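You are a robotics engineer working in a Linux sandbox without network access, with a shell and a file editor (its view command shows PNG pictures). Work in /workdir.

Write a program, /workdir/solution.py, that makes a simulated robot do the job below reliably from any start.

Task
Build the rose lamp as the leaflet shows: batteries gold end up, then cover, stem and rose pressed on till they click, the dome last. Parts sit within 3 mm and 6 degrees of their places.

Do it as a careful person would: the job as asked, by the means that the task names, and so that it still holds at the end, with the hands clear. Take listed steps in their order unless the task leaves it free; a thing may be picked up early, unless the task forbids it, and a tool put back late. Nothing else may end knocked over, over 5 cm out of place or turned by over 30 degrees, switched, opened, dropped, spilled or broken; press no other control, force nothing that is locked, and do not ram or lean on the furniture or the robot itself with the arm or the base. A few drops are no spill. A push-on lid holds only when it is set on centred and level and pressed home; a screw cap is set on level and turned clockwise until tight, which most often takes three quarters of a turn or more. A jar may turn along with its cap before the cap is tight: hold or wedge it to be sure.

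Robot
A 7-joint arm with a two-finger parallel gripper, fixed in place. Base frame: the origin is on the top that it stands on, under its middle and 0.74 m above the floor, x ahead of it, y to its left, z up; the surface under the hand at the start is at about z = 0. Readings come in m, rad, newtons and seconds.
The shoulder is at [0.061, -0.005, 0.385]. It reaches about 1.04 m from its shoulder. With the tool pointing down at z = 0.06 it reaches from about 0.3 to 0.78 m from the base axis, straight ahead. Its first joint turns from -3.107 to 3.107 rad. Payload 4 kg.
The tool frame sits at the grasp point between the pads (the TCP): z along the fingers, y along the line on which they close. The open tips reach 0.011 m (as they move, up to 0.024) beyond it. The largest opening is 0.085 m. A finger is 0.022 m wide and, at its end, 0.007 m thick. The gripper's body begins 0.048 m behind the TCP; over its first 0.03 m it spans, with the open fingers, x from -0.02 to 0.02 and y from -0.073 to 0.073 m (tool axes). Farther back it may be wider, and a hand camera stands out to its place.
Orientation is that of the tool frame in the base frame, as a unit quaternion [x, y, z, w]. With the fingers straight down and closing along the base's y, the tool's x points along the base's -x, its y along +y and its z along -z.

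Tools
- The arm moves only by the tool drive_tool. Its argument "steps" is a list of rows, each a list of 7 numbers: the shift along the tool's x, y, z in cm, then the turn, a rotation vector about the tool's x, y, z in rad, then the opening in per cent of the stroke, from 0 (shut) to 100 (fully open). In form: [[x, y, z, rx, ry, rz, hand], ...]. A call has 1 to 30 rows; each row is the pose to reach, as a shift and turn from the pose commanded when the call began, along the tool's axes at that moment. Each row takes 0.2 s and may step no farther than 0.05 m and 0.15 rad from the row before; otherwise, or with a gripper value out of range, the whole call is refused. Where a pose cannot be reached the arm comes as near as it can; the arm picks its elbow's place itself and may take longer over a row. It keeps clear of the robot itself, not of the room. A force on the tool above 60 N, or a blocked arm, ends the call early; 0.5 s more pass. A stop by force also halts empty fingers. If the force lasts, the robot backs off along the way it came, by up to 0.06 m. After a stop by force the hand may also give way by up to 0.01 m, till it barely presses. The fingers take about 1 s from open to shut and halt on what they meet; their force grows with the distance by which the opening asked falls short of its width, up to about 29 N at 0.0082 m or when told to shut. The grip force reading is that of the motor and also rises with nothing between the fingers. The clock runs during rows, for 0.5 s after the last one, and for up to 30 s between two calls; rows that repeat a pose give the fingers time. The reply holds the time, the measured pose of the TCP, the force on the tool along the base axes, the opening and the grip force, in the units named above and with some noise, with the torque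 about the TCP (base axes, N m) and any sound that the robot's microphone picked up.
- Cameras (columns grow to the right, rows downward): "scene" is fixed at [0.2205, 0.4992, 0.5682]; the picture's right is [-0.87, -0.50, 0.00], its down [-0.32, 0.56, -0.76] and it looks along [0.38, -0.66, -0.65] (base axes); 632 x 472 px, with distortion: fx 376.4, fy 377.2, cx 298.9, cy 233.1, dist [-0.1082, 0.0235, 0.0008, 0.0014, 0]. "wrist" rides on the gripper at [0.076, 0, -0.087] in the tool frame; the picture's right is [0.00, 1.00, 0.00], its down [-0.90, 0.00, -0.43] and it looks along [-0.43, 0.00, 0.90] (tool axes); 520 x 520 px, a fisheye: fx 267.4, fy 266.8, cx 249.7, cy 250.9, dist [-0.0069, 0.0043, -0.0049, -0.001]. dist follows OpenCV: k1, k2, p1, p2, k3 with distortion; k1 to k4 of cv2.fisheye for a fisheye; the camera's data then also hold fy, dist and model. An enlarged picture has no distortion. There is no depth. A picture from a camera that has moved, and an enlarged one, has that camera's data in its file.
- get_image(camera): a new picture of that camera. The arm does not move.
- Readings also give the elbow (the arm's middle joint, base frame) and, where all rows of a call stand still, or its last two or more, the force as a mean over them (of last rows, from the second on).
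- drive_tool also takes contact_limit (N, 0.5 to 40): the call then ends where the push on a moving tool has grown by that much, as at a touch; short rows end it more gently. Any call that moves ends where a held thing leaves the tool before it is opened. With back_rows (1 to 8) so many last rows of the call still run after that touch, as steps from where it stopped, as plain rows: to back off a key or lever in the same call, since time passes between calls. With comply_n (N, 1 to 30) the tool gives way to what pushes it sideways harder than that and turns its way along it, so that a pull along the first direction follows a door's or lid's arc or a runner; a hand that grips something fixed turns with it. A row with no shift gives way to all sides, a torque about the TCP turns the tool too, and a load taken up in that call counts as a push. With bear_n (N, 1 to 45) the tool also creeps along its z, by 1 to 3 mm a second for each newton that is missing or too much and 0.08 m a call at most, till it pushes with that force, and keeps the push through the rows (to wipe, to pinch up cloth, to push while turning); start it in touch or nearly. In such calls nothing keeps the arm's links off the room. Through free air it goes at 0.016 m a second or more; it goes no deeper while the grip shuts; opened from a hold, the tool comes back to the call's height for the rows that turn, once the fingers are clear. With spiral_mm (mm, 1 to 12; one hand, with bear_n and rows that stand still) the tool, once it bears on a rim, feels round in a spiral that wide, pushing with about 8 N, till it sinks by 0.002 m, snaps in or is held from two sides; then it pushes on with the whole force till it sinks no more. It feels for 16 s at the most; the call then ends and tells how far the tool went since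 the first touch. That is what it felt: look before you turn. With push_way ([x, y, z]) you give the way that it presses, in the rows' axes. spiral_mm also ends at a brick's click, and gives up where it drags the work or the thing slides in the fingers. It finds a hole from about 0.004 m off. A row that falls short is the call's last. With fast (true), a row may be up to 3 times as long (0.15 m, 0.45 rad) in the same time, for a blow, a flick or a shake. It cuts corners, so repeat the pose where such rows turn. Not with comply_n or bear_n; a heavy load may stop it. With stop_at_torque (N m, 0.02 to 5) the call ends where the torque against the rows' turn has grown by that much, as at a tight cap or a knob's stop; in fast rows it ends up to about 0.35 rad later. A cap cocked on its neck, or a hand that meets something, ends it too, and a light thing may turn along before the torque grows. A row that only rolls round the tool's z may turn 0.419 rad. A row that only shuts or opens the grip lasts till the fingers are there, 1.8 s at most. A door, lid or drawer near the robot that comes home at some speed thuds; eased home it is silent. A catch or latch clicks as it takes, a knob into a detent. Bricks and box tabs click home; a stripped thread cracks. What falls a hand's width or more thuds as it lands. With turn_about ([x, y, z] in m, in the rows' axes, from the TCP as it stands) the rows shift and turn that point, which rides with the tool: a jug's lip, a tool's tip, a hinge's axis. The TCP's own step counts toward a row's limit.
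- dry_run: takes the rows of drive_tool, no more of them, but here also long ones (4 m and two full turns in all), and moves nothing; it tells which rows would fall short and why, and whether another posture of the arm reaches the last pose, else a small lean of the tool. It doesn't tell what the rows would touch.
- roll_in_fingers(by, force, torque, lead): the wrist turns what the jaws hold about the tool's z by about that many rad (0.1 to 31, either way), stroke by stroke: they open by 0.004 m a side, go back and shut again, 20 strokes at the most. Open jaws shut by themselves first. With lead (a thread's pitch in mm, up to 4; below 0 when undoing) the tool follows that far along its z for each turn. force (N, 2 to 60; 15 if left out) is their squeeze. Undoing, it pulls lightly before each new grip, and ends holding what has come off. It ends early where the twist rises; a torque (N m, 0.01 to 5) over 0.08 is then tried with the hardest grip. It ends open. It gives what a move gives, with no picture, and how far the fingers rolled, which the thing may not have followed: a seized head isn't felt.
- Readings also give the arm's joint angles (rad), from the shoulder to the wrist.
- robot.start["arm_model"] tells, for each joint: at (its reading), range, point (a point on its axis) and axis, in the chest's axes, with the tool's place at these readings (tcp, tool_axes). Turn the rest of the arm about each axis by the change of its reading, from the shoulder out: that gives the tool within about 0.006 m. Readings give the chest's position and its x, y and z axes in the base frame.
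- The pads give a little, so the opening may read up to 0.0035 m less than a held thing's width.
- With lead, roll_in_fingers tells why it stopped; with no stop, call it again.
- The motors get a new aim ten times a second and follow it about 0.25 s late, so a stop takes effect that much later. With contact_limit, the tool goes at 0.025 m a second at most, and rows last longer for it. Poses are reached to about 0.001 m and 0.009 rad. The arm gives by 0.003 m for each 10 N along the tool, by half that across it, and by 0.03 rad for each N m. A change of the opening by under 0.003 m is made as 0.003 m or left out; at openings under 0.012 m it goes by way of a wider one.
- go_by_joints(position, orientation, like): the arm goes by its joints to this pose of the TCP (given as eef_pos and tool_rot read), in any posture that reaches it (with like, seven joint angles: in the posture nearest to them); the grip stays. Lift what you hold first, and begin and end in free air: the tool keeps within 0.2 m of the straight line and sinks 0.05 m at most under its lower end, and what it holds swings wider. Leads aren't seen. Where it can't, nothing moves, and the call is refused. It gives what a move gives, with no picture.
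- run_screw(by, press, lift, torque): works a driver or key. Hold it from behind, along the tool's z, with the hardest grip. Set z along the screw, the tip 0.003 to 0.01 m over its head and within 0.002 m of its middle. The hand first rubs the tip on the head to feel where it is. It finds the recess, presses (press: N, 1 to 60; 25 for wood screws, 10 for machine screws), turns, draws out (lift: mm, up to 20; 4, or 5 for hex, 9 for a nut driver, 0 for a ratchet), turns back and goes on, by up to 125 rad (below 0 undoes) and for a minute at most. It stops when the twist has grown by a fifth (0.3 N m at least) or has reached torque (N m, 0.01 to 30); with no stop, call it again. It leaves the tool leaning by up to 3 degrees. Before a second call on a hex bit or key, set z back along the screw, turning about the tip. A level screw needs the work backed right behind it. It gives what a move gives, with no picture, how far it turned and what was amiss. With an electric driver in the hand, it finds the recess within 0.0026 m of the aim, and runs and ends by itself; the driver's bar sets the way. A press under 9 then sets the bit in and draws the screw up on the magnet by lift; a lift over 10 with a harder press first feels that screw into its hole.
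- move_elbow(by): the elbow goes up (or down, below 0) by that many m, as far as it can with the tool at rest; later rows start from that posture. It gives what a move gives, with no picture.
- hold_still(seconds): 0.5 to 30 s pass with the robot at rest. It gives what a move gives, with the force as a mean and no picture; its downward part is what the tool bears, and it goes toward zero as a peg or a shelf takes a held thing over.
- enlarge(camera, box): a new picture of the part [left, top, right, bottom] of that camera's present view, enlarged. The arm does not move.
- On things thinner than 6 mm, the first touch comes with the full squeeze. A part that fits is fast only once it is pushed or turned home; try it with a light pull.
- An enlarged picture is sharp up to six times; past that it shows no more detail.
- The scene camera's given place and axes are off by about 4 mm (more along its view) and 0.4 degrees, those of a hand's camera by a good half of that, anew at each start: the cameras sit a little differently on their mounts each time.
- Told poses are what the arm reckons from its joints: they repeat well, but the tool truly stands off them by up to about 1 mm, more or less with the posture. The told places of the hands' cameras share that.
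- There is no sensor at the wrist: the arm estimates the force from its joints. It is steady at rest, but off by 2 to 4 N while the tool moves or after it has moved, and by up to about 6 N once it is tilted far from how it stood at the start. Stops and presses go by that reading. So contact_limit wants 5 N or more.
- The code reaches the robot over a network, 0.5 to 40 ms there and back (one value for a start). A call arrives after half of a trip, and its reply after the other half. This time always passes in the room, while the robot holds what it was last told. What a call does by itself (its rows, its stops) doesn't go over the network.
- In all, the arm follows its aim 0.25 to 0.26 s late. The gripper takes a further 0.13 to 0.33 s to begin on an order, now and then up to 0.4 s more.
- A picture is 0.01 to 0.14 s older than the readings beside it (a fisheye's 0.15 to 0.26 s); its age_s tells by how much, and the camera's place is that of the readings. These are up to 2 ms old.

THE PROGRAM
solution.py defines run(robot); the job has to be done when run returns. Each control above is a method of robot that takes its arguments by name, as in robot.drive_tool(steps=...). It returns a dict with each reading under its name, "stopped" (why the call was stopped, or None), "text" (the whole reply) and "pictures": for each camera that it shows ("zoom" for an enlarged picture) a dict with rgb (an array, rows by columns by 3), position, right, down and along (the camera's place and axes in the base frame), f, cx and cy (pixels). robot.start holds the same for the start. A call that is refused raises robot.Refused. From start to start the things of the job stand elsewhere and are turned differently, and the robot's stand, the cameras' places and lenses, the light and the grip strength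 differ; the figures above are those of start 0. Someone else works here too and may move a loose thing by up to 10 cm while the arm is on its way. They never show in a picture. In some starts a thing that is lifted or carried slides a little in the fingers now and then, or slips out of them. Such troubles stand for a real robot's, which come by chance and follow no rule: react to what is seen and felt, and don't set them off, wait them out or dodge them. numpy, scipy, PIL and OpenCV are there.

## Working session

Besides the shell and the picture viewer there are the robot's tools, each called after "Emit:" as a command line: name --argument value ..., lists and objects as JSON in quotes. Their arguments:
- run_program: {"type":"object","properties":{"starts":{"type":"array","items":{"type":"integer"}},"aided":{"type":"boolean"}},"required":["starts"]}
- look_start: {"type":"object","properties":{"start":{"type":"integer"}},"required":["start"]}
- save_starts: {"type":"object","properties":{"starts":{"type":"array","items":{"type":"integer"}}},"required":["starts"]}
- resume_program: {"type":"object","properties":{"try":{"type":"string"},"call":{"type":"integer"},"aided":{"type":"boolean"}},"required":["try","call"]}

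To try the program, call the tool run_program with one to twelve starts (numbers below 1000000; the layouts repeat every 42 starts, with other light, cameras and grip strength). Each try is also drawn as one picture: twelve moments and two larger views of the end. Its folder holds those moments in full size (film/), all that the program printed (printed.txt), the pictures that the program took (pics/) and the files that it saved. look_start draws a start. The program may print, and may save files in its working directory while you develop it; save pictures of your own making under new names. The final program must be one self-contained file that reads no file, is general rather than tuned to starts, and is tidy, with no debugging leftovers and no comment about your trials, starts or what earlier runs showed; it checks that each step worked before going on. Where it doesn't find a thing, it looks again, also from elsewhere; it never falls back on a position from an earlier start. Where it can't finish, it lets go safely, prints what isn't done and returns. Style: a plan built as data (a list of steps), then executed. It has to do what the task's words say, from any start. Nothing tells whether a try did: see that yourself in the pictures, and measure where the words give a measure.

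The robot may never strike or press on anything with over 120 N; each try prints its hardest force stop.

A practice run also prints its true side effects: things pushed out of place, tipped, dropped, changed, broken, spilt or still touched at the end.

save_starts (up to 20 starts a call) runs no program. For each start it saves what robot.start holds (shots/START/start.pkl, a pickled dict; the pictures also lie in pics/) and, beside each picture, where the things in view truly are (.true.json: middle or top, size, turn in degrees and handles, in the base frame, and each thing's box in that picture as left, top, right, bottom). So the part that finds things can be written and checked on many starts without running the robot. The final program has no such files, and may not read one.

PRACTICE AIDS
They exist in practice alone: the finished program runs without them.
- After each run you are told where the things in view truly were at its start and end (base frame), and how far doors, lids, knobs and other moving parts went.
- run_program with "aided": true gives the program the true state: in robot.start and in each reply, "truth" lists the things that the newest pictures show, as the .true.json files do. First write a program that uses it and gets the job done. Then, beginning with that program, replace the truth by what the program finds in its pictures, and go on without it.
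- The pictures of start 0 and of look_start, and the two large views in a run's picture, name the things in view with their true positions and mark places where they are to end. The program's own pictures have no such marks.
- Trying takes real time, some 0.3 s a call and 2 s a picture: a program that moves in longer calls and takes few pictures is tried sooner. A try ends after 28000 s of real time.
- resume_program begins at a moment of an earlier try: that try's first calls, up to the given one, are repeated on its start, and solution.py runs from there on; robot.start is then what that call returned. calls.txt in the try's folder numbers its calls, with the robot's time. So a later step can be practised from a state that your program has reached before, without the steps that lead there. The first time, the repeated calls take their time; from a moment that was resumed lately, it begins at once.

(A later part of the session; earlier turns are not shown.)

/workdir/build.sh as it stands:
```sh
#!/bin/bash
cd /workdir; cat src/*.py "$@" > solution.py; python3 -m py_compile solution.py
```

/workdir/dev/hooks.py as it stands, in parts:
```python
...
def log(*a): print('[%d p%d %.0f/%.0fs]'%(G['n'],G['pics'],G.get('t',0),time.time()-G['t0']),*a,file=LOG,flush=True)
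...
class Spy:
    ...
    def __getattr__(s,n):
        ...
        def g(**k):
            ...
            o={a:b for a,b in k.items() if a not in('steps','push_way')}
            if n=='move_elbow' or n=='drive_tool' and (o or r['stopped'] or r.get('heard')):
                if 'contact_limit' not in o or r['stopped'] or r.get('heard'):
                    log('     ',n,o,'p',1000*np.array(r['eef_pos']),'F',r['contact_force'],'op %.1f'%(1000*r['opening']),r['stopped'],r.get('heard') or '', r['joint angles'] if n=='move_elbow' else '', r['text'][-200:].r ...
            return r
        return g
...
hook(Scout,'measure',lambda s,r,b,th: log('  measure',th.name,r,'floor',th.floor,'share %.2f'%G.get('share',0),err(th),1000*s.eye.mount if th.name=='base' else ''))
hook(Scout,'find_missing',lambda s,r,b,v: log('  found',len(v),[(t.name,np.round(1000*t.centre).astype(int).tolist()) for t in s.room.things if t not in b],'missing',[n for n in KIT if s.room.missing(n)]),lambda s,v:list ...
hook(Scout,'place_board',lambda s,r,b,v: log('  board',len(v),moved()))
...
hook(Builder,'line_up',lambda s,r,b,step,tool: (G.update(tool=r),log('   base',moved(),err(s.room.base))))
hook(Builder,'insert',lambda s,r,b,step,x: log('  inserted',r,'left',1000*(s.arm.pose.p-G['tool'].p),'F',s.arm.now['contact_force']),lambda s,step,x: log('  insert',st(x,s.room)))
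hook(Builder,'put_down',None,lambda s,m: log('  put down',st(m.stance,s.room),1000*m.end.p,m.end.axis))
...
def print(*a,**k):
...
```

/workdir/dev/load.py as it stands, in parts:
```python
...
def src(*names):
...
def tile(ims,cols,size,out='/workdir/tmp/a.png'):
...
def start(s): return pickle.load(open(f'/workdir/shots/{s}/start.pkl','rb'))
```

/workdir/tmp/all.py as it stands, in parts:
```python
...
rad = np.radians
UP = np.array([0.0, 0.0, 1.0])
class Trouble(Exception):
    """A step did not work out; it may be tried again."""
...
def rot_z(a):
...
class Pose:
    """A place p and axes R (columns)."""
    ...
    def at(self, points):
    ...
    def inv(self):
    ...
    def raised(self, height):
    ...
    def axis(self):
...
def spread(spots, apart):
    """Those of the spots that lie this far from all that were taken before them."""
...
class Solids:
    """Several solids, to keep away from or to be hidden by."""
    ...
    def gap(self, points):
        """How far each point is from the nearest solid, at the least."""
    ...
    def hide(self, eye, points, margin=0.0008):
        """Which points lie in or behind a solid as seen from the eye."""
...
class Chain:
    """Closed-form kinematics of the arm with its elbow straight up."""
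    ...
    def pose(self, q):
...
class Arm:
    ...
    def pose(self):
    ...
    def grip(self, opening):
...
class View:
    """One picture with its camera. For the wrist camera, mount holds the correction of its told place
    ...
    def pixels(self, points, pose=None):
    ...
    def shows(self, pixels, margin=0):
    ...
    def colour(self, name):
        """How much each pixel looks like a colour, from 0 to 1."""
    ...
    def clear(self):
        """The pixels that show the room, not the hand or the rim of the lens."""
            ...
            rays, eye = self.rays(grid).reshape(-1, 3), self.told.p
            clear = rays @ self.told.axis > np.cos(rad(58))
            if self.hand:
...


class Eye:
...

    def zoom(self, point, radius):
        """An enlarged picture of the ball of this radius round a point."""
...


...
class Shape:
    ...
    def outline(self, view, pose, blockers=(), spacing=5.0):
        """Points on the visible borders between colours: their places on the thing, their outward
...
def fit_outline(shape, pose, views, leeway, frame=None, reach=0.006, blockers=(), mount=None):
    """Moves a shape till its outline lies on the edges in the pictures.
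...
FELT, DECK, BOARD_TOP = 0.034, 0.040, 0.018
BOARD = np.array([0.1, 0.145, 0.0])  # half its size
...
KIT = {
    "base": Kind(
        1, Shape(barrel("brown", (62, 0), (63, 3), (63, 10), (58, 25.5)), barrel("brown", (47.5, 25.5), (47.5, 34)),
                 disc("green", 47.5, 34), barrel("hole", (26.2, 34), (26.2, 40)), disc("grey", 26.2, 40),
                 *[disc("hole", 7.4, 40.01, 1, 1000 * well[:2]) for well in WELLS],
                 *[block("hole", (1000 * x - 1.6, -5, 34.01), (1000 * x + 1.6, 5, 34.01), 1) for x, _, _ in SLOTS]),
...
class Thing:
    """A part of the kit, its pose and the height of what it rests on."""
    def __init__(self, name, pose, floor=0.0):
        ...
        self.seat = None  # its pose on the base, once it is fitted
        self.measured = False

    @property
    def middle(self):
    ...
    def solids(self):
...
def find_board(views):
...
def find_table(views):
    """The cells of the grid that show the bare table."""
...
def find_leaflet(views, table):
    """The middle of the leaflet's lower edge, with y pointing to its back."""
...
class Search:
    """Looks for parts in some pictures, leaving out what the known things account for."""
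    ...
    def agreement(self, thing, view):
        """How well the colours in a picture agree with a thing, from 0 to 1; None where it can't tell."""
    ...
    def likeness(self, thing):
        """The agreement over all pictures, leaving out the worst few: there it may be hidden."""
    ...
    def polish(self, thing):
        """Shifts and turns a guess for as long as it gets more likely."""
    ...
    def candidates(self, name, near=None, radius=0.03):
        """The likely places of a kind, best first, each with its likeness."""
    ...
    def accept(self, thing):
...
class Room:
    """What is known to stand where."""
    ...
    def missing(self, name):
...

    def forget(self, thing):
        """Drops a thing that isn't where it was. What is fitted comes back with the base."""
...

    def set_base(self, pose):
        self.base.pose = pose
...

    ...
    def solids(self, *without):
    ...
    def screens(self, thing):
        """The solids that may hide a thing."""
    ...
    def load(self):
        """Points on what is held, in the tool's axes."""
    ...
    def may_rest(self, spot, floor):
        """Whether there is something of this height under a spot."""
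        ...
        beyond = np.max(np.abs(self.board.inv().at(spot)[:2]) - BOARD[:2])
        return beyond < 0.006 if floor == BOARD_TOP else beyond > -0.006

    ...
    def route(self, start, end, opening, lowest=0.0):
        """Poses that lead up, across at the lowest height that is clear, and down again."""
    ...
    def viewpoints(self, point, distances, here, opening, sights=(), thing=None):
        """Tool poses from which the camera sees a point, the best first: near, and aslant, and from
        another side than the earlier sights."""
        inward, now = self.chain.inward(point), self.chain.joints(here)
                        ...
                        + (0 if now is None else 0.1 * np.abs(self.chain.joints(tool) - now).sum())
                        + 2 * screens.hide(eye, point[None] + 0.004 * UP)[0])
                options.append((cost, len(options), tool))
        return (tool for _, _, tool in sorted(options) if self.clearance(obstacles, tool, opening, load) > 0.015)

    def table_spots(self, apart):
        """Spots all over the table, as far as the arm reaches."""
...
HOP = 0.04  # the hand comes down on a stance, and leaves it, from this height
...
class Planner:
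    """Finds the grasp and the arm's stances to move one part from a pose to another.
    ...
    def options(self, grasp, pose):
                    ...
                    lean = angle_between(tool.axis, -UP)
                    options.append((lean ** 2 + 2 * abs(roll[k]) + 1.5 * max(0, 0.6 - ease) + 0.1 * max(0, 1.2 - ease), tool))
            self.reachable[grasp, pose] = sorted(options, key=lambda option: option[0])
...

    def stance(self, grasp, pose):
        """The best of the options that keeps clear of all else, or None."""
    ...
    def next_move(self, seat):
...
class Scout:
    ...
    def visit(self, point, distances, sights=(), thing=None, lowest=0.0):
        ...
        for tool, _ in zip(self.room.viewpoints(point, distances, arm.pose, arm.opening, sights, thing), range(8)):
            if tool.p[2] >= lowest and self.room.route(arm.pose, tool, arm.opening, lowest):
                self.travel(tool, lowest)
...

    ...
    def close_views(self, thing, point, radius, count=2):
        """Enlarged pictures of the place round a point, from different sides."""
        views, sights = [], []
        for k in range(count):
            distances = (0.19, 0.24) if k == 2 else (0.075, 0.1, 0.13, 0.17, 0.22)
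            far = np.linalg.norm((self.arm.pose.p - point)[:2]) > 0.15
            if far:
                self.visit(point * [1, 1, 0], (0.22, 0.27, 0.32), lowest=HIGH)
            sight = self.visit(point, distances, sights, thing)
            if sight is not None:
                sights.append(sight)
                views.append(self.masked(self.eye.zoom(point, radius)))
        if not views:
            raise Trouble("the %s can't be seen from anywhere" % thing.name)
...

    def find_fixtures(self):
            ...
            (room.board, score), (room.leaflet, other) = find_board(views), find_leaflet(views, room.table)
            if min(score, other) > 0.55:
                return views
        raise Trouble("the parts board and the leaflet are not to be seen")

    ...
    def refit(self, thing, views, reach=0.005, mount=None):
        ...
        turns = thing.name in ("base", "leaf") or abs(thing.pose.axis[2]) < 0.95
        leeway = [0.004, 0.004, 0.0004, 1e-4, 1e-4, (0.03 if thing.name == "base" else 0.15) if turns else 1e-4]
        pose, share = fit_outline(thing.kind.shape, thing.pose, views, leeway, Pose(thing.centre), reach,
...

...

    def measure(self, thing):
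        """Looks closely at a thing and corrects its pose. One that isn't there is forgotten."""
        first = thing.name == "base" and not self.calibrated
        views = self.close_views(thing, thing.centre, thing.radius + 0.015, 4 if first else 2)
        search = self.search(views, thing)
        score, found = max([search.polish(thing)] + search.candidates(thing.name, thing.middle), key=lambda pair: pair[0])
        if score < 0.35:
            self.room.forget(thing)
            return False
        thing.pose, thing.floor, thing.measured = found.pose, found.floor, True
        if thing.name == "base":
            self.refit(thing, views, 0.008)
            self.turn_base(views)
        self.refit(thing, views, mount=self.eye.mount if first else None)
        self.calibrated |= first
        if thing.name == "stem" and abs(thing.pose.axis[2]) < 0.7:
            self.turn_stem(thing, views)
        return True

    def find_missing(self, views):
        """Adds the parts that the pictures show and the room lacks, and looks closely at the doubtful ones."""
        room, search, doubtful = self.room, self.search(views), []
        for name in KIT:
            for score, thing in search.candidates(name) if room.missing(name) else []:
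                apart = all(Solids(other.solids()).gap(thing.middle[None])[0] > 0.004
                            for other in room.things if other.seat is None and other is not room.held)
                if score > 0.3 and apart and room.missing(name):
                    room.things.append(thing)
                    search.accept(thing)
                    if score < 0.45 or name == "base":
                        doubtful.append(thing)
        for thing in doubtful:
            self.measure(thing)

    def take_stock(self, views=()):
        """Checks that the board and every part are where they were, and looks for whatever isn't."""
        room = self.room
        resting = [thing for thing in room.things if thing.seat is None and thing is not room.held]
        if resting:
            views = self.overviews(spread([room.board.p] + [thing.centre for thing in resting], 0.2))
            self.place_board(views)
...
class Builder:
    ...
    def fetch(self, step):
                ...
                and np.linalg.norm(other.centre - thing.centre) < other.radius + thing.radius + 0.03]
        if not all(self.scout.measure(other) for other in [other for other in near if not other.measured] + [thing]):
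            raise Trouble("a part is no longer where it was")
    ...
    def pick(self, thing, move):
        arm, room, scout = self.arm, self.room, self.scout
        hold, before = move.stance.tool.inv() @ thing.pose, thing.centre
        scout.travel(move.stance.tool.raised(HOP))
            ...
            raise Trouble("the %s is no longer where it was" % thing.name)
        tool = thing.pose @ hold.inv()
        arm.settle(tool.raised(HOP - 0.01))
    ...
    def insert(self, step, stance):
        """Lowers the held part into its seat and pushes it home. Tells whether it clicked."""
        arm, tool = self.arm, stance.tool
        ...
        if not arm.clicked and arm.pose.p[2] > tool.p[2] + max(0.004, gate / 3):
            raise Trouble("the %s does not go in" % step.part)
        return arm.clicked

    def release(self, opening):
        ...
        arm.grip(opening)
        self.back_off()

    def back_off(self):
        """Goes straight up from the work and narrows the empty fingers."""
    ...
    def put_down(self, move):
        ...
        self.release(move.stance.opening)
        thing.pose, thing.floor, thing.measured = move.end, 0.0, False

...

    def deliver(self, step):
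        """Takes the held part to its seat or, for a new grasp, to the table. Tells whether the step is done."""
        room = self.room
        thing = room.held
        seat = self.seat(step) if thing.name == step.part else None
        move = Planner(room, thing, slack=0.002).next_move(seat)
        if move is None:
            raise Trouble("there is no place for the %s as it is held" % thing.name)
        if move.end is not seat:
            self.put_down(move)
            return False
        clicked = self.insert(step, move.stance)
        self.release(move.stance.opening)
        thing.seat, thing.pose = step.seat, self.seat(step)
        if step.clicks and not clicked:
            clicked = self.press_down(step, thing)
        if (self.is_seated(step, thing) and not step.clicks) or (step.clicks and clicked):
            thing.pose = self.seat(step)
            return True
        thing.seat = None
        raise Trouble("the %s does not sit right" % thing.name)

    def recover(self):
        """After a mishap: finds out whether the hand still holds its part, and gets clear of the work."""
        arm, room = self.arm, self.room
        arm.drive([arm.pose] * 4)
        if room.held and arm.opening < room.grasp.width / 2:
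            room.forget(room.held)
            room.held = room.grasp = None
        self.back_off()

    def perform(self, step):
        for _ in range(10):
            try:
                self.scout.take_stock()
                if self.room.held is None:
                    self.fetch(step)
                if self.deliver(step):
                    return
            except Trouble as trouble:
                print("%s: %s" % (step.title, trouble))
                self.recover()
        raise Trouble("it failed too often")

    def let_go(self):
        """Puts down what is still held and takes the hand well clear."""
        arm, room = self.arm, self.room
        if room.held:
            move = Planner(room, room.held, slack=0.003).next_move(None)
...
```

View /workdir/tmp/a.png

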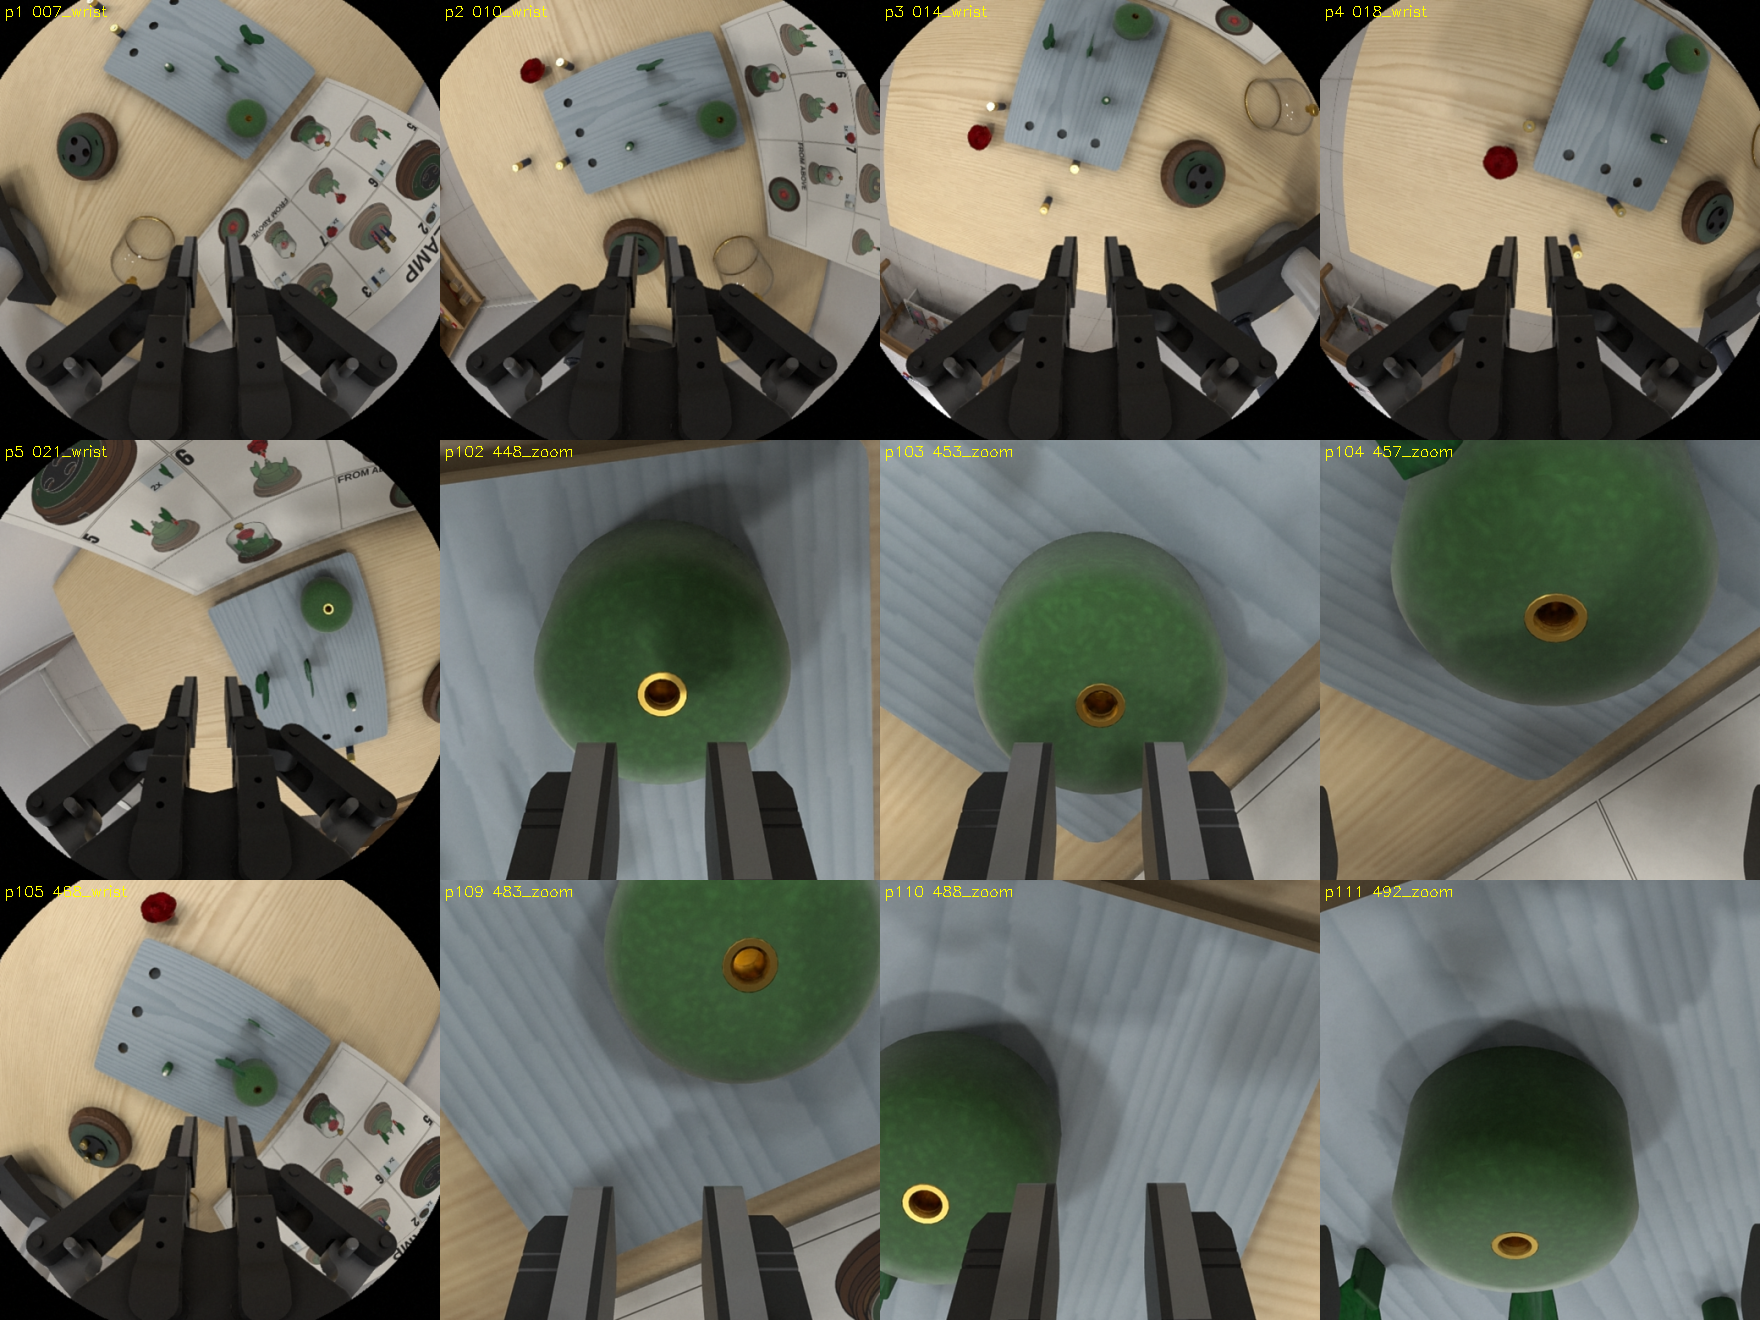

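```bash
cd /workdir/dev && cat > rp.py <<'EOF'
from load import *
import time,re
g=src(); globals().update(g)
NAMES={'base':'lamp base','dome':'lamp dome','cover':'battery cover','rose':'lamp rose','leaf':'leaf pick','battery':'battery','stem':'light stem'}
class Run:
    def __init__(s,name):
        s.d=sorted(glob.glob(f'/workdir/runs/{name}'))[-1]; s.s=int(s.d.split('start')[1])
        s.f=sorted(glob.glob(f'{s.d}/pics/*.png'),key=lambda x:(int(x.split('/')[-1].split('_')[0]),x))[1:]
        s.mount=np.zeros(6); s.tint=None; s.tint=s.view(0).tint
    def data(s,k):
        j=json.load(open(s.f[k][:-4]+'.json')); j['rgb']=cv2.imread(s.f[k])[:,:,::-1].copy(); return j
    def view(s,k,op=0.016): return View(s.data(k),s.tint,s.mount,op)
    def whole(s,a,b): return [s.view(k) for k in range(a,min(b+1,len(s.f))) if 'wrist' in s.f[k]]
    def room(s):
        r=Room(Chain(start(s.s%42 if s.s%42<31 else 0))); vs=s.whole(1,3); r.table=find_table(vs); r.board=find_board(vs)[0]; r.leaflet=find_leaflet(vs,r.table)[0]; return r
def over(shape,pose,v,blockers=(),col=(0,255,255),im=None):
    im=v.rgb.copy() if im is None else im
    local,n,i,o=shape.outline(v,pose,blockers)
    for p in v.pixels(pose.at(local)): cv2.circle(im,(int(round(p[0]*16)),int(round(p[1]*16))),14,col,-1,cv2.LINE_AA,4)
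    return im
def crop(im,c,h):
    c=np.round(c).astype(int); return cv2.copyMakeBorder(im,h+600,h+600,h+600,h+600,0)[c[1]+600:c[1]+2*h+600,c[0]+600:c[0]+2*h+600]
EOF
python3 - <<'EOF'
from rp import *
R=Run('012_start8'); r=R.room(); vs=R.whole(1,21)
th=Thing('dome',Pose([0.401,-0.036,0])); S=Search(r,vs,[]); ims=[]
print(R.tint,[S.agreement(th,v) for v in vs]); print(S.likeness(th),[(a,t.pose.p) for a,t in S.candidates('dome')], r.may_rest(th.middle,0))
for v in vs:
    c=v.pixels(th.middle)
    if v.shows(c): ims+=[crop(v.rgb,c,30),crop(np.dstack([v.colour('gold')*255,v.colour('gold')*255,~v.clear()*255]).astype(np.uint8),c,30)]
tile(ims,8,200)
EOF
```

```text
(np.float32(-0.0040779337), np.float32(0.016217485)) [None, None, None, None, None, None, None, None, None, None, None, None, None, None, None, None, None]
0.0 [(np.float64(0.2537479633062143), array([ 0.4046, -0.0324,  0.    ]))] True
```

View /workdir/tmp/a.png

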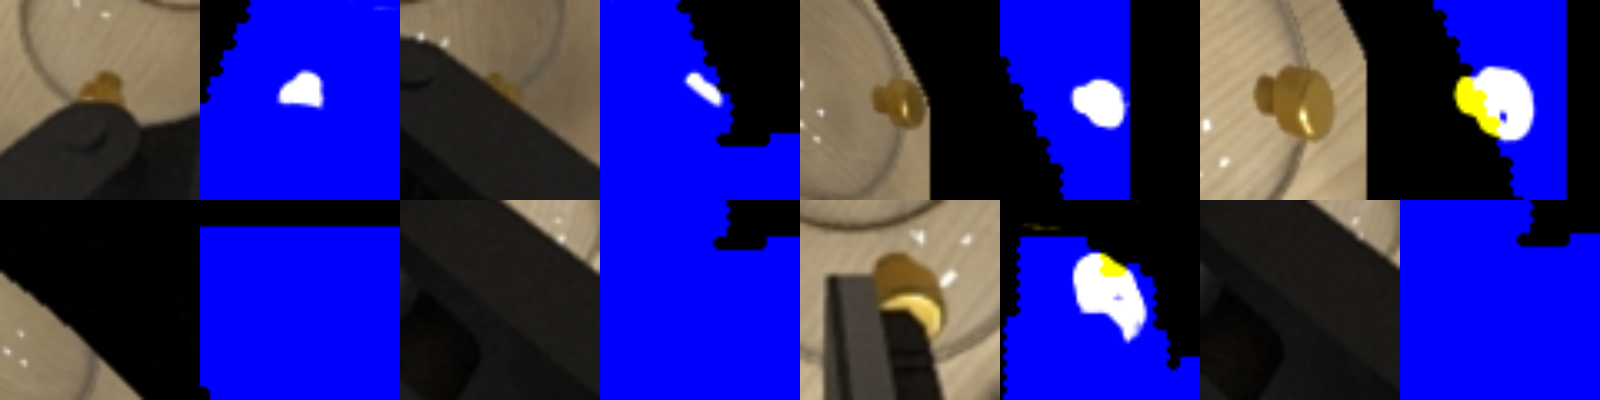

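```bash
cd /workdir/dev && python3 - <<'EOF'
from rp import *
R=Run('012_start8'); r=R.room()
np.set_printoptions(precision=2)
B=Pose([0.335,0.173,0],rot_z(rad(4))); sh=KIT['base'].shape
vs=[R.view(k) for k in (8,9,10,11)]
for zl in (1e-5,4e-4,2e-3):
    R.mount[:]=0; P=B
    for it in range(2):
        P,s=fit_outline(sh,Pose([*P.p[:2],0],P.R),vs,[.004,.004,zl,1e-5,1e-5,.03],mount=R.mount); print(zl,1000*P.p,'%.2f %.2f'%(np.degrees(P.yaw),s),1000*R.mount)
ks=[8,9,10,11,43,44,66,67,91,92]
vs=[R.view(k) for k in ks]
for zl in (1e-5,2e-3):
    R.mount[:]=0
    P,s=fit_outline(sh,B,vs,[.004,.004,zl,1e-5,1e-5,.03],mount=R.mount); print('all',zl,1000*P.p,'%.2f %.2f'%(np.degrees(P.yaw),s),1000*R.mount)
    for k,v in zip(ks,vs):
        Q,s=fit_outline(sh,P,[v],[.004,.004,2e-3,1e-5,1e-5,.03]); print('  ',k,1000*(Q.p-P.p),'%.2f'%s)
F=pickle.load(open(R.d+'/fits.pkl','rb')); ims=[]
for pic,n,p0,R0,p1,R1,s,nv,m in F:
    if n==['leaf'] and 141<=pic<=145:
        R.mount[:]=m
        for k in range(pic-nv+1,pic+1): ims.append(over(KIT['leaf'].shape,Pose(p1,R1),R.view(k,{143:0.018,144:.002,145:.002}.get(k,.016))))
tile(ims,3,560)
EOF
```

```text
1e-05 [334.24 172.44  -0.  ] 3.88 0.86 [ 0.45 -1.31  0.68  1.24 -1.01  0.95]
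1e-05 [334.24 172.44  -0.  ] 3.88 0.86 [ 0.45 -1.31  0.68  1.24 -1.03  0.98]
0.0004 [334.14 172.38  -0.33] 3.87 0.86 [ 0.59 -1.39  0.98  1.64 -1.87  0.99]
0.0004 [334.14 172.38  -0.34] 3.87 0.86 [ 0.6  -1.4   0.99  1.64 -1.9   1.03]
0.002 [333.91 172.26  -1.08] 3.82 0.87 [ 0.96 -1.59  1.67  2.54 -4.07  1.44]
0.002 [333.91 172.26  -1.09] 3.82 0.87 [ 0.97 -1.59  1.68  2.56 -4.14  1.53]
all 1e-05 [334.25 172.55  -0.  ] 3.58 0.83 [ 0.88 -1.27  0.58  1.15 -3.7   5.69]
   8 [-0.11  0.02 -0.07] 0.85
   9 [-0.1  -0.25 -0.07] 0.84
   10 [-0.41 -0.07  1.63] 0.94
   11 [-0.1  -0.02 -0.42] 0.92
   43 [ 0.03 -0.01 -0.26] 0.85
   44 [ 0.06  0.11 -0.04] 0.91
   66 [-0.28 -0.17 -0.24] 0.80
   67 [ 0.02 -0.26  0.6 ] 0.87
   91 [-0.   -0.09 -0.53] 0.82
   92 [0.07 0.23 0.37] 0.86
all 0.002 [334.03 172.4   -0.75] 3.61 0.84 [ 1.07 -1.5   1.32  1.86 -4.74  4.88]
   8 [-0.18  0.04 -0.15] 0.86
   9 [-0.1  -0.26 -0.08] 0.84
   10 [-0.32  0.    1.55] 0.93
   11 [-0.16 -0.04 -0.46] 0.92
   43 [-0.01 -0.02 -0.31] 0.87
   44 [ 0.07  0.11 -0.07] 0.91
   66 [-0.3  -0.19 -0.26] 0.79
   67 [ 0.03 -0.26  0.55] 0.87
   91 [-0.05 -0.08 -0.56] 0.84
   92 [0.03 0.22 0.4 ] 0.86
```

View /workdir/tmp/a.png

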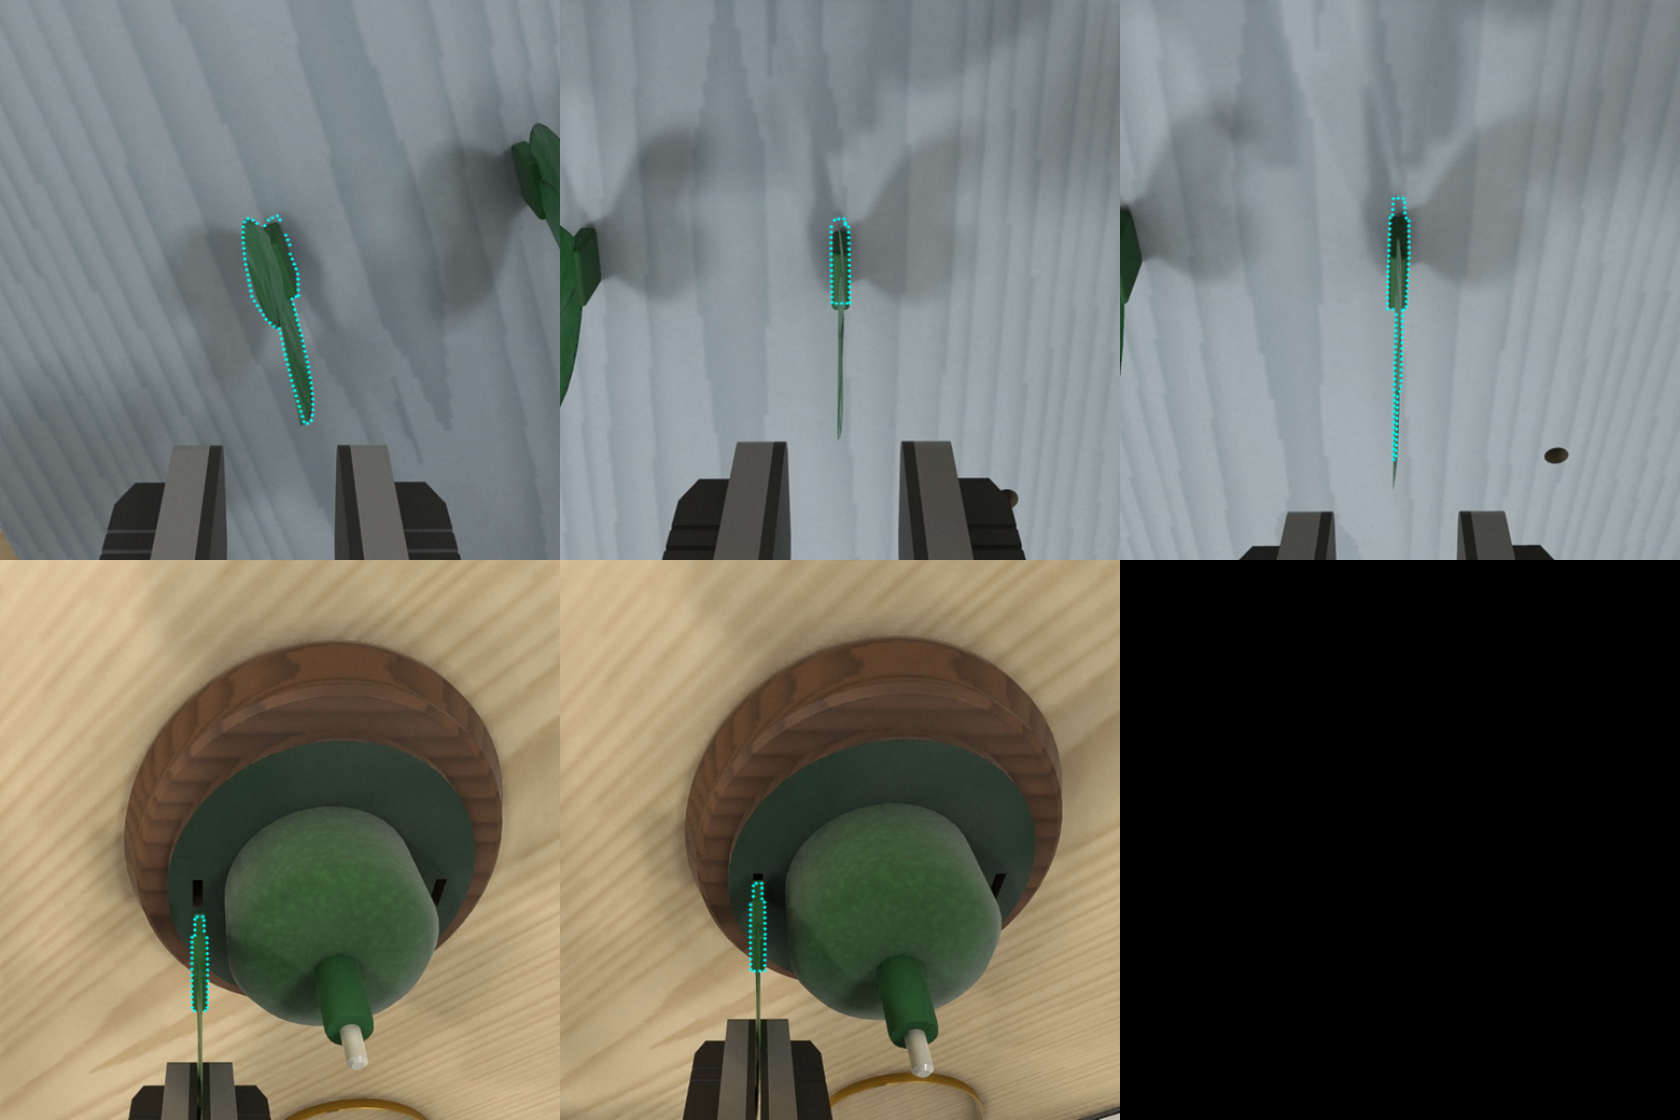

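```bash
cd /workdir && cat > dev/ed.py <<'EOF'
def ed(name,*pairs):
    import glob
    p=glob.glob(f'/workdir/src/{name}_*.py')[0] if len(name)==1 else name; s=open(p).read()
    for a,b in zip(pairs[::2],pairs[1::2]):
        if isinstance(a,tuple):
            i=s.index(a[0]); j=s.index(a[1],i) if a[1] else len(s); s=s[:i]+b+s[j:]
        else:
            assert s.count(a)==1,(s.count(a),a); s=s.replace(a,b)
    open(p,'w').write(s)
EOF
cd dev && python3 - <<'EOF'
from ed import ed
ed('h',"1.5 * max(0, 0.6 - ease) + 0.1 * max(0, 1.2 - ease)","2 * max(0, 0.3 - ease) + 0.15 * max(0, 1 - ease)")
ed('c',"np.cos(rad(58))","np.cos(rad(61))",
'''    def zoom(self''','''    def scene(self):
        return View(self.arm.robot.get_image(camera="scene")["pictures"]["scene"])

    def zoom(self''')
ed('g',"        return beyond < 0.006 if floor == BOARD_TOP else beyond > -0.006","        return (beyond < 0) == (floor == BOARD_TOP)",
'''        another side than the earlier sights."""''','''        another side than the earlier sights, and not along a leaf's edge."""''',
'''                        + 2 * screens.hide(eye, point[None] + 0.004 * UP)[0])
''','''                        + 2 * screens.hide(eye, point[None] + 0.004 * UP)[0])
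                if thing and thing.name == "leaf":
                    cost += 4 * max(0, 0.5 - abs(sight @ thing.pose.R[:, 0]))
''',
('    def forget(self','    def set_base'),'')
ed('e',"        self.measured = False\n","        self.views = []  # the close pictures that its pose was measured in\n")
ed('i',
"            if tool.p[2] >= lowest and self.room.route(","            if self.room.route(",
('        views, sights = [], []','        if not views:'),'''        views, sights = [], []
        for k in range(count):
            distances = (0.19, 0.24) if k == 2 else (0.075, 0.1, 0.13, 0.17, 0.22)
            far = np.linalg.norm((self.arm.pose.p - point)[:2]) > 0.15
            sight = self.visit(point, distances, sights, thing, HIGH * far)
            if sight is not None:
                sights.append(sight)
                views.append(self.masked(self.eye.zoom(point, radius)))
''',
'''            if min(score, other) > 0.55:
''','''            if min(score, other) > 0.55:
                self.place_board(views)
''',
"leeway = [0.004, 0.004, 0.0004, 1e-4","leeway = [0.004, 0.004, 1e-5, 1e-4",
('    def measure(self',None),'''    def measure(self, thing):
        """Looks closely at a thing and corrects its pose. One that isn't there is forgotten."""
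        first = thing.name == "base" and not self.calibrated
        for _ in range(3):
            aimed = thing.centre
            views = self.close_views(thing, aimed, thing.radius + 0.015, 4 if first else 2)
            search = self.search(views, thing)
            options = [search.polish(thing)] + search.candidates(thing.name, thing.middle, thing.radius + 0.03)
            score, found = max(options, key=lambda pair: pair[0])
            if score < 0.25:
                break
            thing.pose, thing.floor, thing.views = found.pose, found.floor, views
            if thing.name == "base":
                self.refit(thing, views, 0.008)
                self.turn_base(views)
            if np.linalg.norm(thing.centre - aimed) > 0.012:
                continue
            if self.refit(thing, views, mount=self.eye.mount if first else None) < 0.12 or score < 0.35:
                break
            self.calibrated |= first
            if thing.name == "stem" and abs(thing.pose.axis[2]) < 0.7:
                self.turn_stem(thing, views)
            return True
        self.room.things.remove(thing)
        return False

    def is_there(self, thing, view):
        """Whether a close picture shows a thing where it is thought to be, as far as it can tell."""
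        search = self.search([view], thing)
        score, found = search.polish(thing)
        near = np.linalg.norm(found.middle - thing.middle) < 0.005
        return search.agreement(thing, view) is None or (score > 0.25 and near)

    def find_missing(self, views):
        """Adds the parts that the pictures show and the room lacks, and looks closely at the doubtful ones."""
        room, search, doubtful = self.room, self.search(views), []
        for name in KIT:
            for score, thing in search.candidates(name) if room.missing(name) else []:
                apart = all(Solids(other.solids()).gap(thing.middle[None])[0] > 0.004
                            for other in room.things if other.seat is None and other is not room.held)
                if score > 0.28 and apart and room.missing(name):
                    room.things.append(thing)
                    search.accept(thing)
                    if score < 0.45 or name == "base" or len(views) == 1:
                        doubtful.append(thing)
        for thing in doubtful:
            self.measure(thing)

    def take_stock(self, views=()):
        """Checks that the board and every part are where they were, and looks for whatever isn't."""
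        room = self.room
        resting = [thing for thing in room.things if thing.seat is None and thing is not room.held]
        if resting:
            views = self.overviews(spread([room.board.p] + [thing.centre for thing in resting], 0.2))
            self.place_board(views)
        for thing in resting:
            search = self.search(views, thing)
            if max((search.agreement(thing, view) or 0 for view in views), default=0) < 0.3:
                self.measure(thing)
        corners = room.board.at([[x * BOARD[0], y * BOARD[1], 0] for x, y in ((1, 1), (1, -1), (-1, -1), (-1, 1))])
        for spots in (corners, None, room.table_spots(0.25), None, room.table_spots(0.15)):
            if not any(map(room.missing, KIT)):
                break
            views = [*views, *self.overviews([] if spots is None else spots)][-16:]
            self.find_missing([self.eye.scene()] if spots is None else views)
''')
ed('j',"if not other.measured]","if not other.views]",
('        hold, before = move.stance','        tool = thing.pose @ hold.inv()'),'''        hold = move.stance.tool.inv() @ thing.pose
        scout.travel(move.stance.tool.raised(HOP))
        arm.grip(move.stance.opening)
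        view = self.eye.zoom(thing.centre, thing.radius + 0.015)
        if not scout.is_there(thing, view):
            raise Trouble("the %s is no longer where it was" % thing.name)
        scout.refit(thing, thing.views + [view], 0.003)
''',
"thing.pose, thing.floor, thing.measured = move.end, 0.0, False","thing.pose, thing.floor, thing.views = move.end, 0.0, []",
"            room.forget(room.held)\n","            room.things.remove(room.held)\n",
('    def deliver(self','    def recover'),'''    def deliver(self, step):
        """Takes the held part to its seat or, for a new grasp, to the table."""
        room = self.room
        thing = room.held
        seat = self.seat(step) if thing.name == step.part else None
        move = Planner(room, thing, slack=0.002).next_move(seat)
        if move is None:
            raise Trouble("there is no place for the %s as it is held" % thing.name)
        if move.end is not seat:
            return self.put_down(move)
        self.insert(step, move.stance)
        thing.seat = step.seat
        self.release(move.stance.opening)

    def confirm(self, step, thing):
        """Makes sure that a part sits in its place and, if it has to, that it has clicked."""
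        thing.pose = self.seat(step)
        if step.clicks and not self.arm.clicked:
            self.press_down(step, thing)
        seated = self.is_seated(step, thing)
        if not (self.arm.clicked if step.clicks else seated):
            thing.seat = None
            raise Trouble("the %s does not sit right" % thing.name)
        thing.pose = self.seat(step)

''',
('    def perform(self','    def let_go'),'''    def perform(self, step):
        room = self.room
        for _ in range(20):
            try:
                placed = [thing for thing in room.things if thing.seat is step.seat]
                if placed:
                    return self.confirm(step, placed[0])
                self.scout.take_stock()
                if room.held is None:
                    self.fetch(step)
                self.deliver(step)
            except Trouble as trouble:
                print("%s: %s" % (step.title, trouble))
                self.recover()
        raise Trouble("it failed too often")

''',
'''pushes it home. Tells whether it clicked."""''','''pushes it home."""''',
'''does not go in" % step.part)
        return arm.clicked
''','''does not go in" % step.part)
''',
'''            self.back_off()
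        return arm.clicked
''','''            self.back_off()
''')
ed('/workdir/dev/hooks.py',"log('  inserted',r,","log('  inserted',s.arm.clicked,",
"if n=='move_elbow' or n=='drive_tool'","if n=='drive_tool'","r['stopped'],r.get('heard') or '', r['joint angles'] if n=='move_elbow' else '', r['text'][-200:].replace('\\n',' ') if 'spiral_mm' in o else '')","(r['stopped'] or '').split(':',1)[-1].split(';')[0].replace('the force on the tool changed by as much as was asked','touch'),r.get('heard') or '')",
"[(t.name,np.round(1000*t.centre).astype(int).tolist()) for t in s.room.things if t not in b]","[t.name+str(np.round(1000*t.centre).astype(int)) for t in s.room.things if t not in b]")
EOF
cd .. && ./build.sh dev/hooks.py
```

```text
(no output)
```

Emit:
run_program --starts '[0,23,20,3]' --aided true

```text
start 0: the program ran to its end; ended at 1342 s after 901 calls; force stops 0; side effects: none; picture: runs/013_start0/film.png
truly, at the start (base frame, m): lamp base middle [0.442, -0.002, 0.02], turned 150.0 degrees; battery middle [0.492, 0.315, 0.025], turned -40.0 degrees; battery middle [0.52, 0.385, 0.025], turned 146.0 degrees; battery middle [0.499, 0.201, 0.029], turned -135.0 degrees; leaf pick middle [0.675, 0.18, 0.042], turned -135.0 degrees; leaf pick middle [0.633, 0.138, 0.042], turned -135.0 degrees; lamp dome middle [0.411, -0.201, 0.072], turned 63.0 degrees; battery cover middle [0.651, 0.056, 0.037], turned -135.0 degrees; light stem middle [0.751, 0.221, 0.006], turned -19.0 degrees; lamp rose middle [0.745, 0.139, 0.038], turned 5.0 degrees; lamp parts board middle [0.612, 0.159, 0.009], turned -135.0 degrees
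truly, at the end (base frame, m): lamp base middle [0.442, -0.002, 0.02], turned 150.0 degrees; leaf pick middle [0.409, 0.017, 0.058], turned 150.0 degrees; leaf pick middle [0.476, -0.022, 0.058], turned -30.0 degrees; lamp dome middle [0.37, 0.381, 0.072], turned 137.0 degrees; battery cover middle [0.442, -0.002, 0.053], turned 168.0 degrees; light stem middle [0.443, -0.002, 0.082], turned -52.0 degrees; lamp rose middle [0.442, -0.002, 0.113], turned 135.0 degrees; lamp parts board middle [0.611, 0.159, 0.009], turned -135.0 degrees
stand battery 3 in its well, gold end up: the fingers did not shut on the battery
stand battery 3 in its well, gold end up: the fingers did not shut on the battery
press the stem on: a part is no longer where it was
set the dome over it all: no clear way leads there
set the dome over it all: the base can't be seen from anywhere
set the dome over it all: the base can't be seen from anywhere
set the dome over it all: the base can't be seen from anywhere
set the dome over it all: the base can't be seen from anywhere
set the dome over it all: the base can't be seen from anywhere
set the dome over it all: the base can't be seen from anywhere
set the dome over it all: the base can't be seen from anywhere
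set the dome over it all: the base can't be seen from anywhere
set the dome over it all: the base can't be seen from anywhere
set the dome over it all: the base can't be seen from anywhere
set the dome over it all: the base can't be seen from anywhere
set the dome over it all: the base can't be seen from anywhere
set the dome over it all: the base can't be seen from anywhere
set the dome over it all: the base can't be seen from anywhere
set the dome over it all: the base can't be seen from anywhere
set the dome over it all: the base can't be seen from anywhere
set the dome over it all: the base can't be seen from anywhere
set the dome over it all: the base can't be seen from anywhere
set the dome over it all: the base can't be seen from anywhere
Stopped: it failed too often. Not done: set the dome over it all.

start 23: the program ran to its end; ended at 1665 s after 1027 calls; force stops 0; side effects: none; picture: runs/013_start23/film.png
truly, at the start (base frame, m): lamp base middle [0.464, 0.015, 0.02], turned 39.0 degrees; battery middle [0.666, 0.283, 0.025], turned -126.0 degrees; battery middle [0.624, 0.338, 0.025], turned 41.0 degrees; battery middle [0.789, 0.212, 0.025], turned -95.0 degrees; leaf pick middle [0.675, 0.18, 0.042], turned -135.0 degrees; leaf pick middle [0.633, 0.138, 0.042], turned -135.0 degrees; lamp dome middle [0.345, -0.129, 0.072], turned -19.0 degrees; battery cover middle [0.651, 0.056, 0.037], turned -135.0 degrees; light stem middle [0.449, 0.317, 0.006], turned 46.0 degrees; lamp rose middle [0.812, 0.19, 0.02], turned -60.0 degrees; lamp parts board middle [0.612, 0.159, 0.009], turned -135.0 degrees
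truly, at the end (base frame, m): lamp base middle [0.466, 0.015, 0.02], turned 39.0 degrees; leaf pick middle [0.496, 0.039, 0.058], turned 39.0 degrees; leaf pick middle [0.436, -0.009, 0.058], turned -142.0 degrees; lamp dome middle [0.467, 0.015, 0.099], turned 8.0 degrees; battery cover middle [0.466, 0.015, 0.053], turned 164.0 degrees; light stem middle [0.466, 0.015, 0.082], turned 71.0 degrees; lamp rose middle [0.466, 0.015, 0.113], turned 110.0 degrees; lamp parts board middle [0.611, 0.159, 0.009], turned -135.0 degrees; rose lamp leaflet middle [0.728, -0.099, 0.133], turned -135.0 degrees
press the rose on: the fingers did not shut on the rose
press the rose on: the rose does not sit right
press the rose on: the rose does not sit right
press the rose on: the rose does not sit right

start 20: the program ran to its end; ended at 986 s after 556 calls; force stops 0; side effects: none; picture: runs/013_start20/film.png
truly, at the start (base frame, m): lamp base middle [0.384, 0.068, 0.02], turned 18.0 degrees; battery middle [0.59, 0.358, 0.025], turned 165.0 degrees; battery middle [0.61, 0.328, 0.025], turned 55.0 degrees; battery middle [0.654, 0.327, 0.025], turned 143.0 degrees; leaf pick middle [0.64, 0.216, 0.042], turned -135.0 degrees; leaf pick middle [0.598, 0.173, 0.042], turned -135.0 degrees; lamp dome middle [0.369, -0.18, 0.072], turned -59.0 degrees; battery cover middle [0.615, 0.092, 0.037], turned -135.0 degrees; light stem middle [0.684, 0.255, 0.006], turned -48.0 degrees; lamp rose middle [0.721, 0.224, 0.02], turned -19.0 degrees; lamp parts board middle [0.576, 0.194, 0.009], turned -135.0 degrees
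truly, at the end (base frame, m): lamp base middle [0.385, 0.068, 0.02], turned 18.0 degrees; leaf pick middle [0.598, 0.173, 0.042], turned -135.0 degrees; lamp dome middle [0.369, -0.18, 0.072], turned -59.0 degrees; battery cover middle [0.385, 0.068, 0.053], turned -111.0 degrees; light stem middle [0.684, 0.255, 0.006], turned -48.0 degrees; lamp rose middle [0.721, 0.224, 0.02], turned -19.0 degrees; rose lamp leaflet middle [0.693, -0.064, 0.133], turned -135.0 degrees
press the stem on: the rose can't be seen from anywhere
press the stem on: the rose can't be seen from anywhere
press the stem on: the rose can't be seen from anywhere
press the stem on: the rose can't be seen from anywhere
press the stem on: the rose can't be seen from anywhere
press the stem on: the rose can't be seen from anywhere
press the stem on: the rose can't be seen from anywhere
press the stem on: the rose can't be seen from anywhere
press the stem on: the rose can't be seen from anywhere
press the stem on: the rose can't be seen from anywhere
press the stem on: the rose can't be seen from anywhere
press the stem on: the rose can't be seen from anywhere
press the stem on: the rose can't be seen from anywhere
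press the stem on: the rose can't be seen from anywhere
press the stem on: the rose can't be seen from anywhere
press the stem on: the rose can't be seen from anywhere
press the stem on: the rose can't be seen from anywhere
press the stem on: the rose can't be seen from anywhere
press the stem on: the rose can't be seen from anywhere
press the stem on: the rose can't be seen from anywhere
Stopped: it failed too often. Not done: press the stem on; push leaf 1 into its slot; push leaf 2 into its slot; press the rose on; set the dome over it all.

start 3: the program ran to its end; ended at 1082 s after 684 calls; force stops 0; side effects: none; picture: runs/013_start3/film.png
truly, at the start (base frame, m): lamp base middle [0.463, 0.155, 0.02], turned -140.0 degrees; battery middle [0.57, 0.433, 0.025], turned 169.0 degrees; battery middle [0.482, 0.438, 0.025], turned -138.0 degrees; battery middle [0.72, 0.371, 0.025], turned 76.0 degrees; leaf pick middle [0.711, 0.286, 0.042], turned -135.0 degrees; leaf pick middle [0.668, 0.244, 0.042], turned -135.0 degrees; lamp dome middle [0.342, -0.043, 0.072], turned -155.0 degrees; battery cover middle [0.686, 0.162, 0.037], turned -135.0 degrees; light stem middle [0.789, 0.316, 0.006], turned 127.0 degrees; lamp rose middle [0.626, 0.21, 0.038], turned 70.0 degrees; rose lamp leaflet middle [0.75, -0.01, 0.133], turned -135.0 degrees; lamp parts board middle [0.647, 0.265, 0.009], turned -135.0 degrees
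truly, at the end (base frame, m): lamp base middle [0.463, 0.155, 0.02], turned -140.0 degrees; leaf pick middle [0.433, 0.131, 0.058], turned 40.0 degrees; leaf pick middle [0.493, 0.18, 0.058], turned 40.0 degrees; lamp dome middle [0.462, 0.155, 0.099], turned -133.0 degrees; battery cover middle [0.463, 0.155, 0.053], turned 123.0 degrees; light stem middle [0.463, 0.155, 0.082], turned 134.0 degrees; lamp rose middle [0.463, 0.155, 0.113], turned 5.0 degrees; lamp parts board middle [0.647, 0.265, 0.009], turned -135.0 degrees; rose lamp leaflet middle [0.75, -0.01, 0.133], turned -135.0 degrees
stand battery 1 in its well, gold end up: the arm was stopped: stopped in row 9: the held thing left the tool; the commanded pose is now the measured one
```

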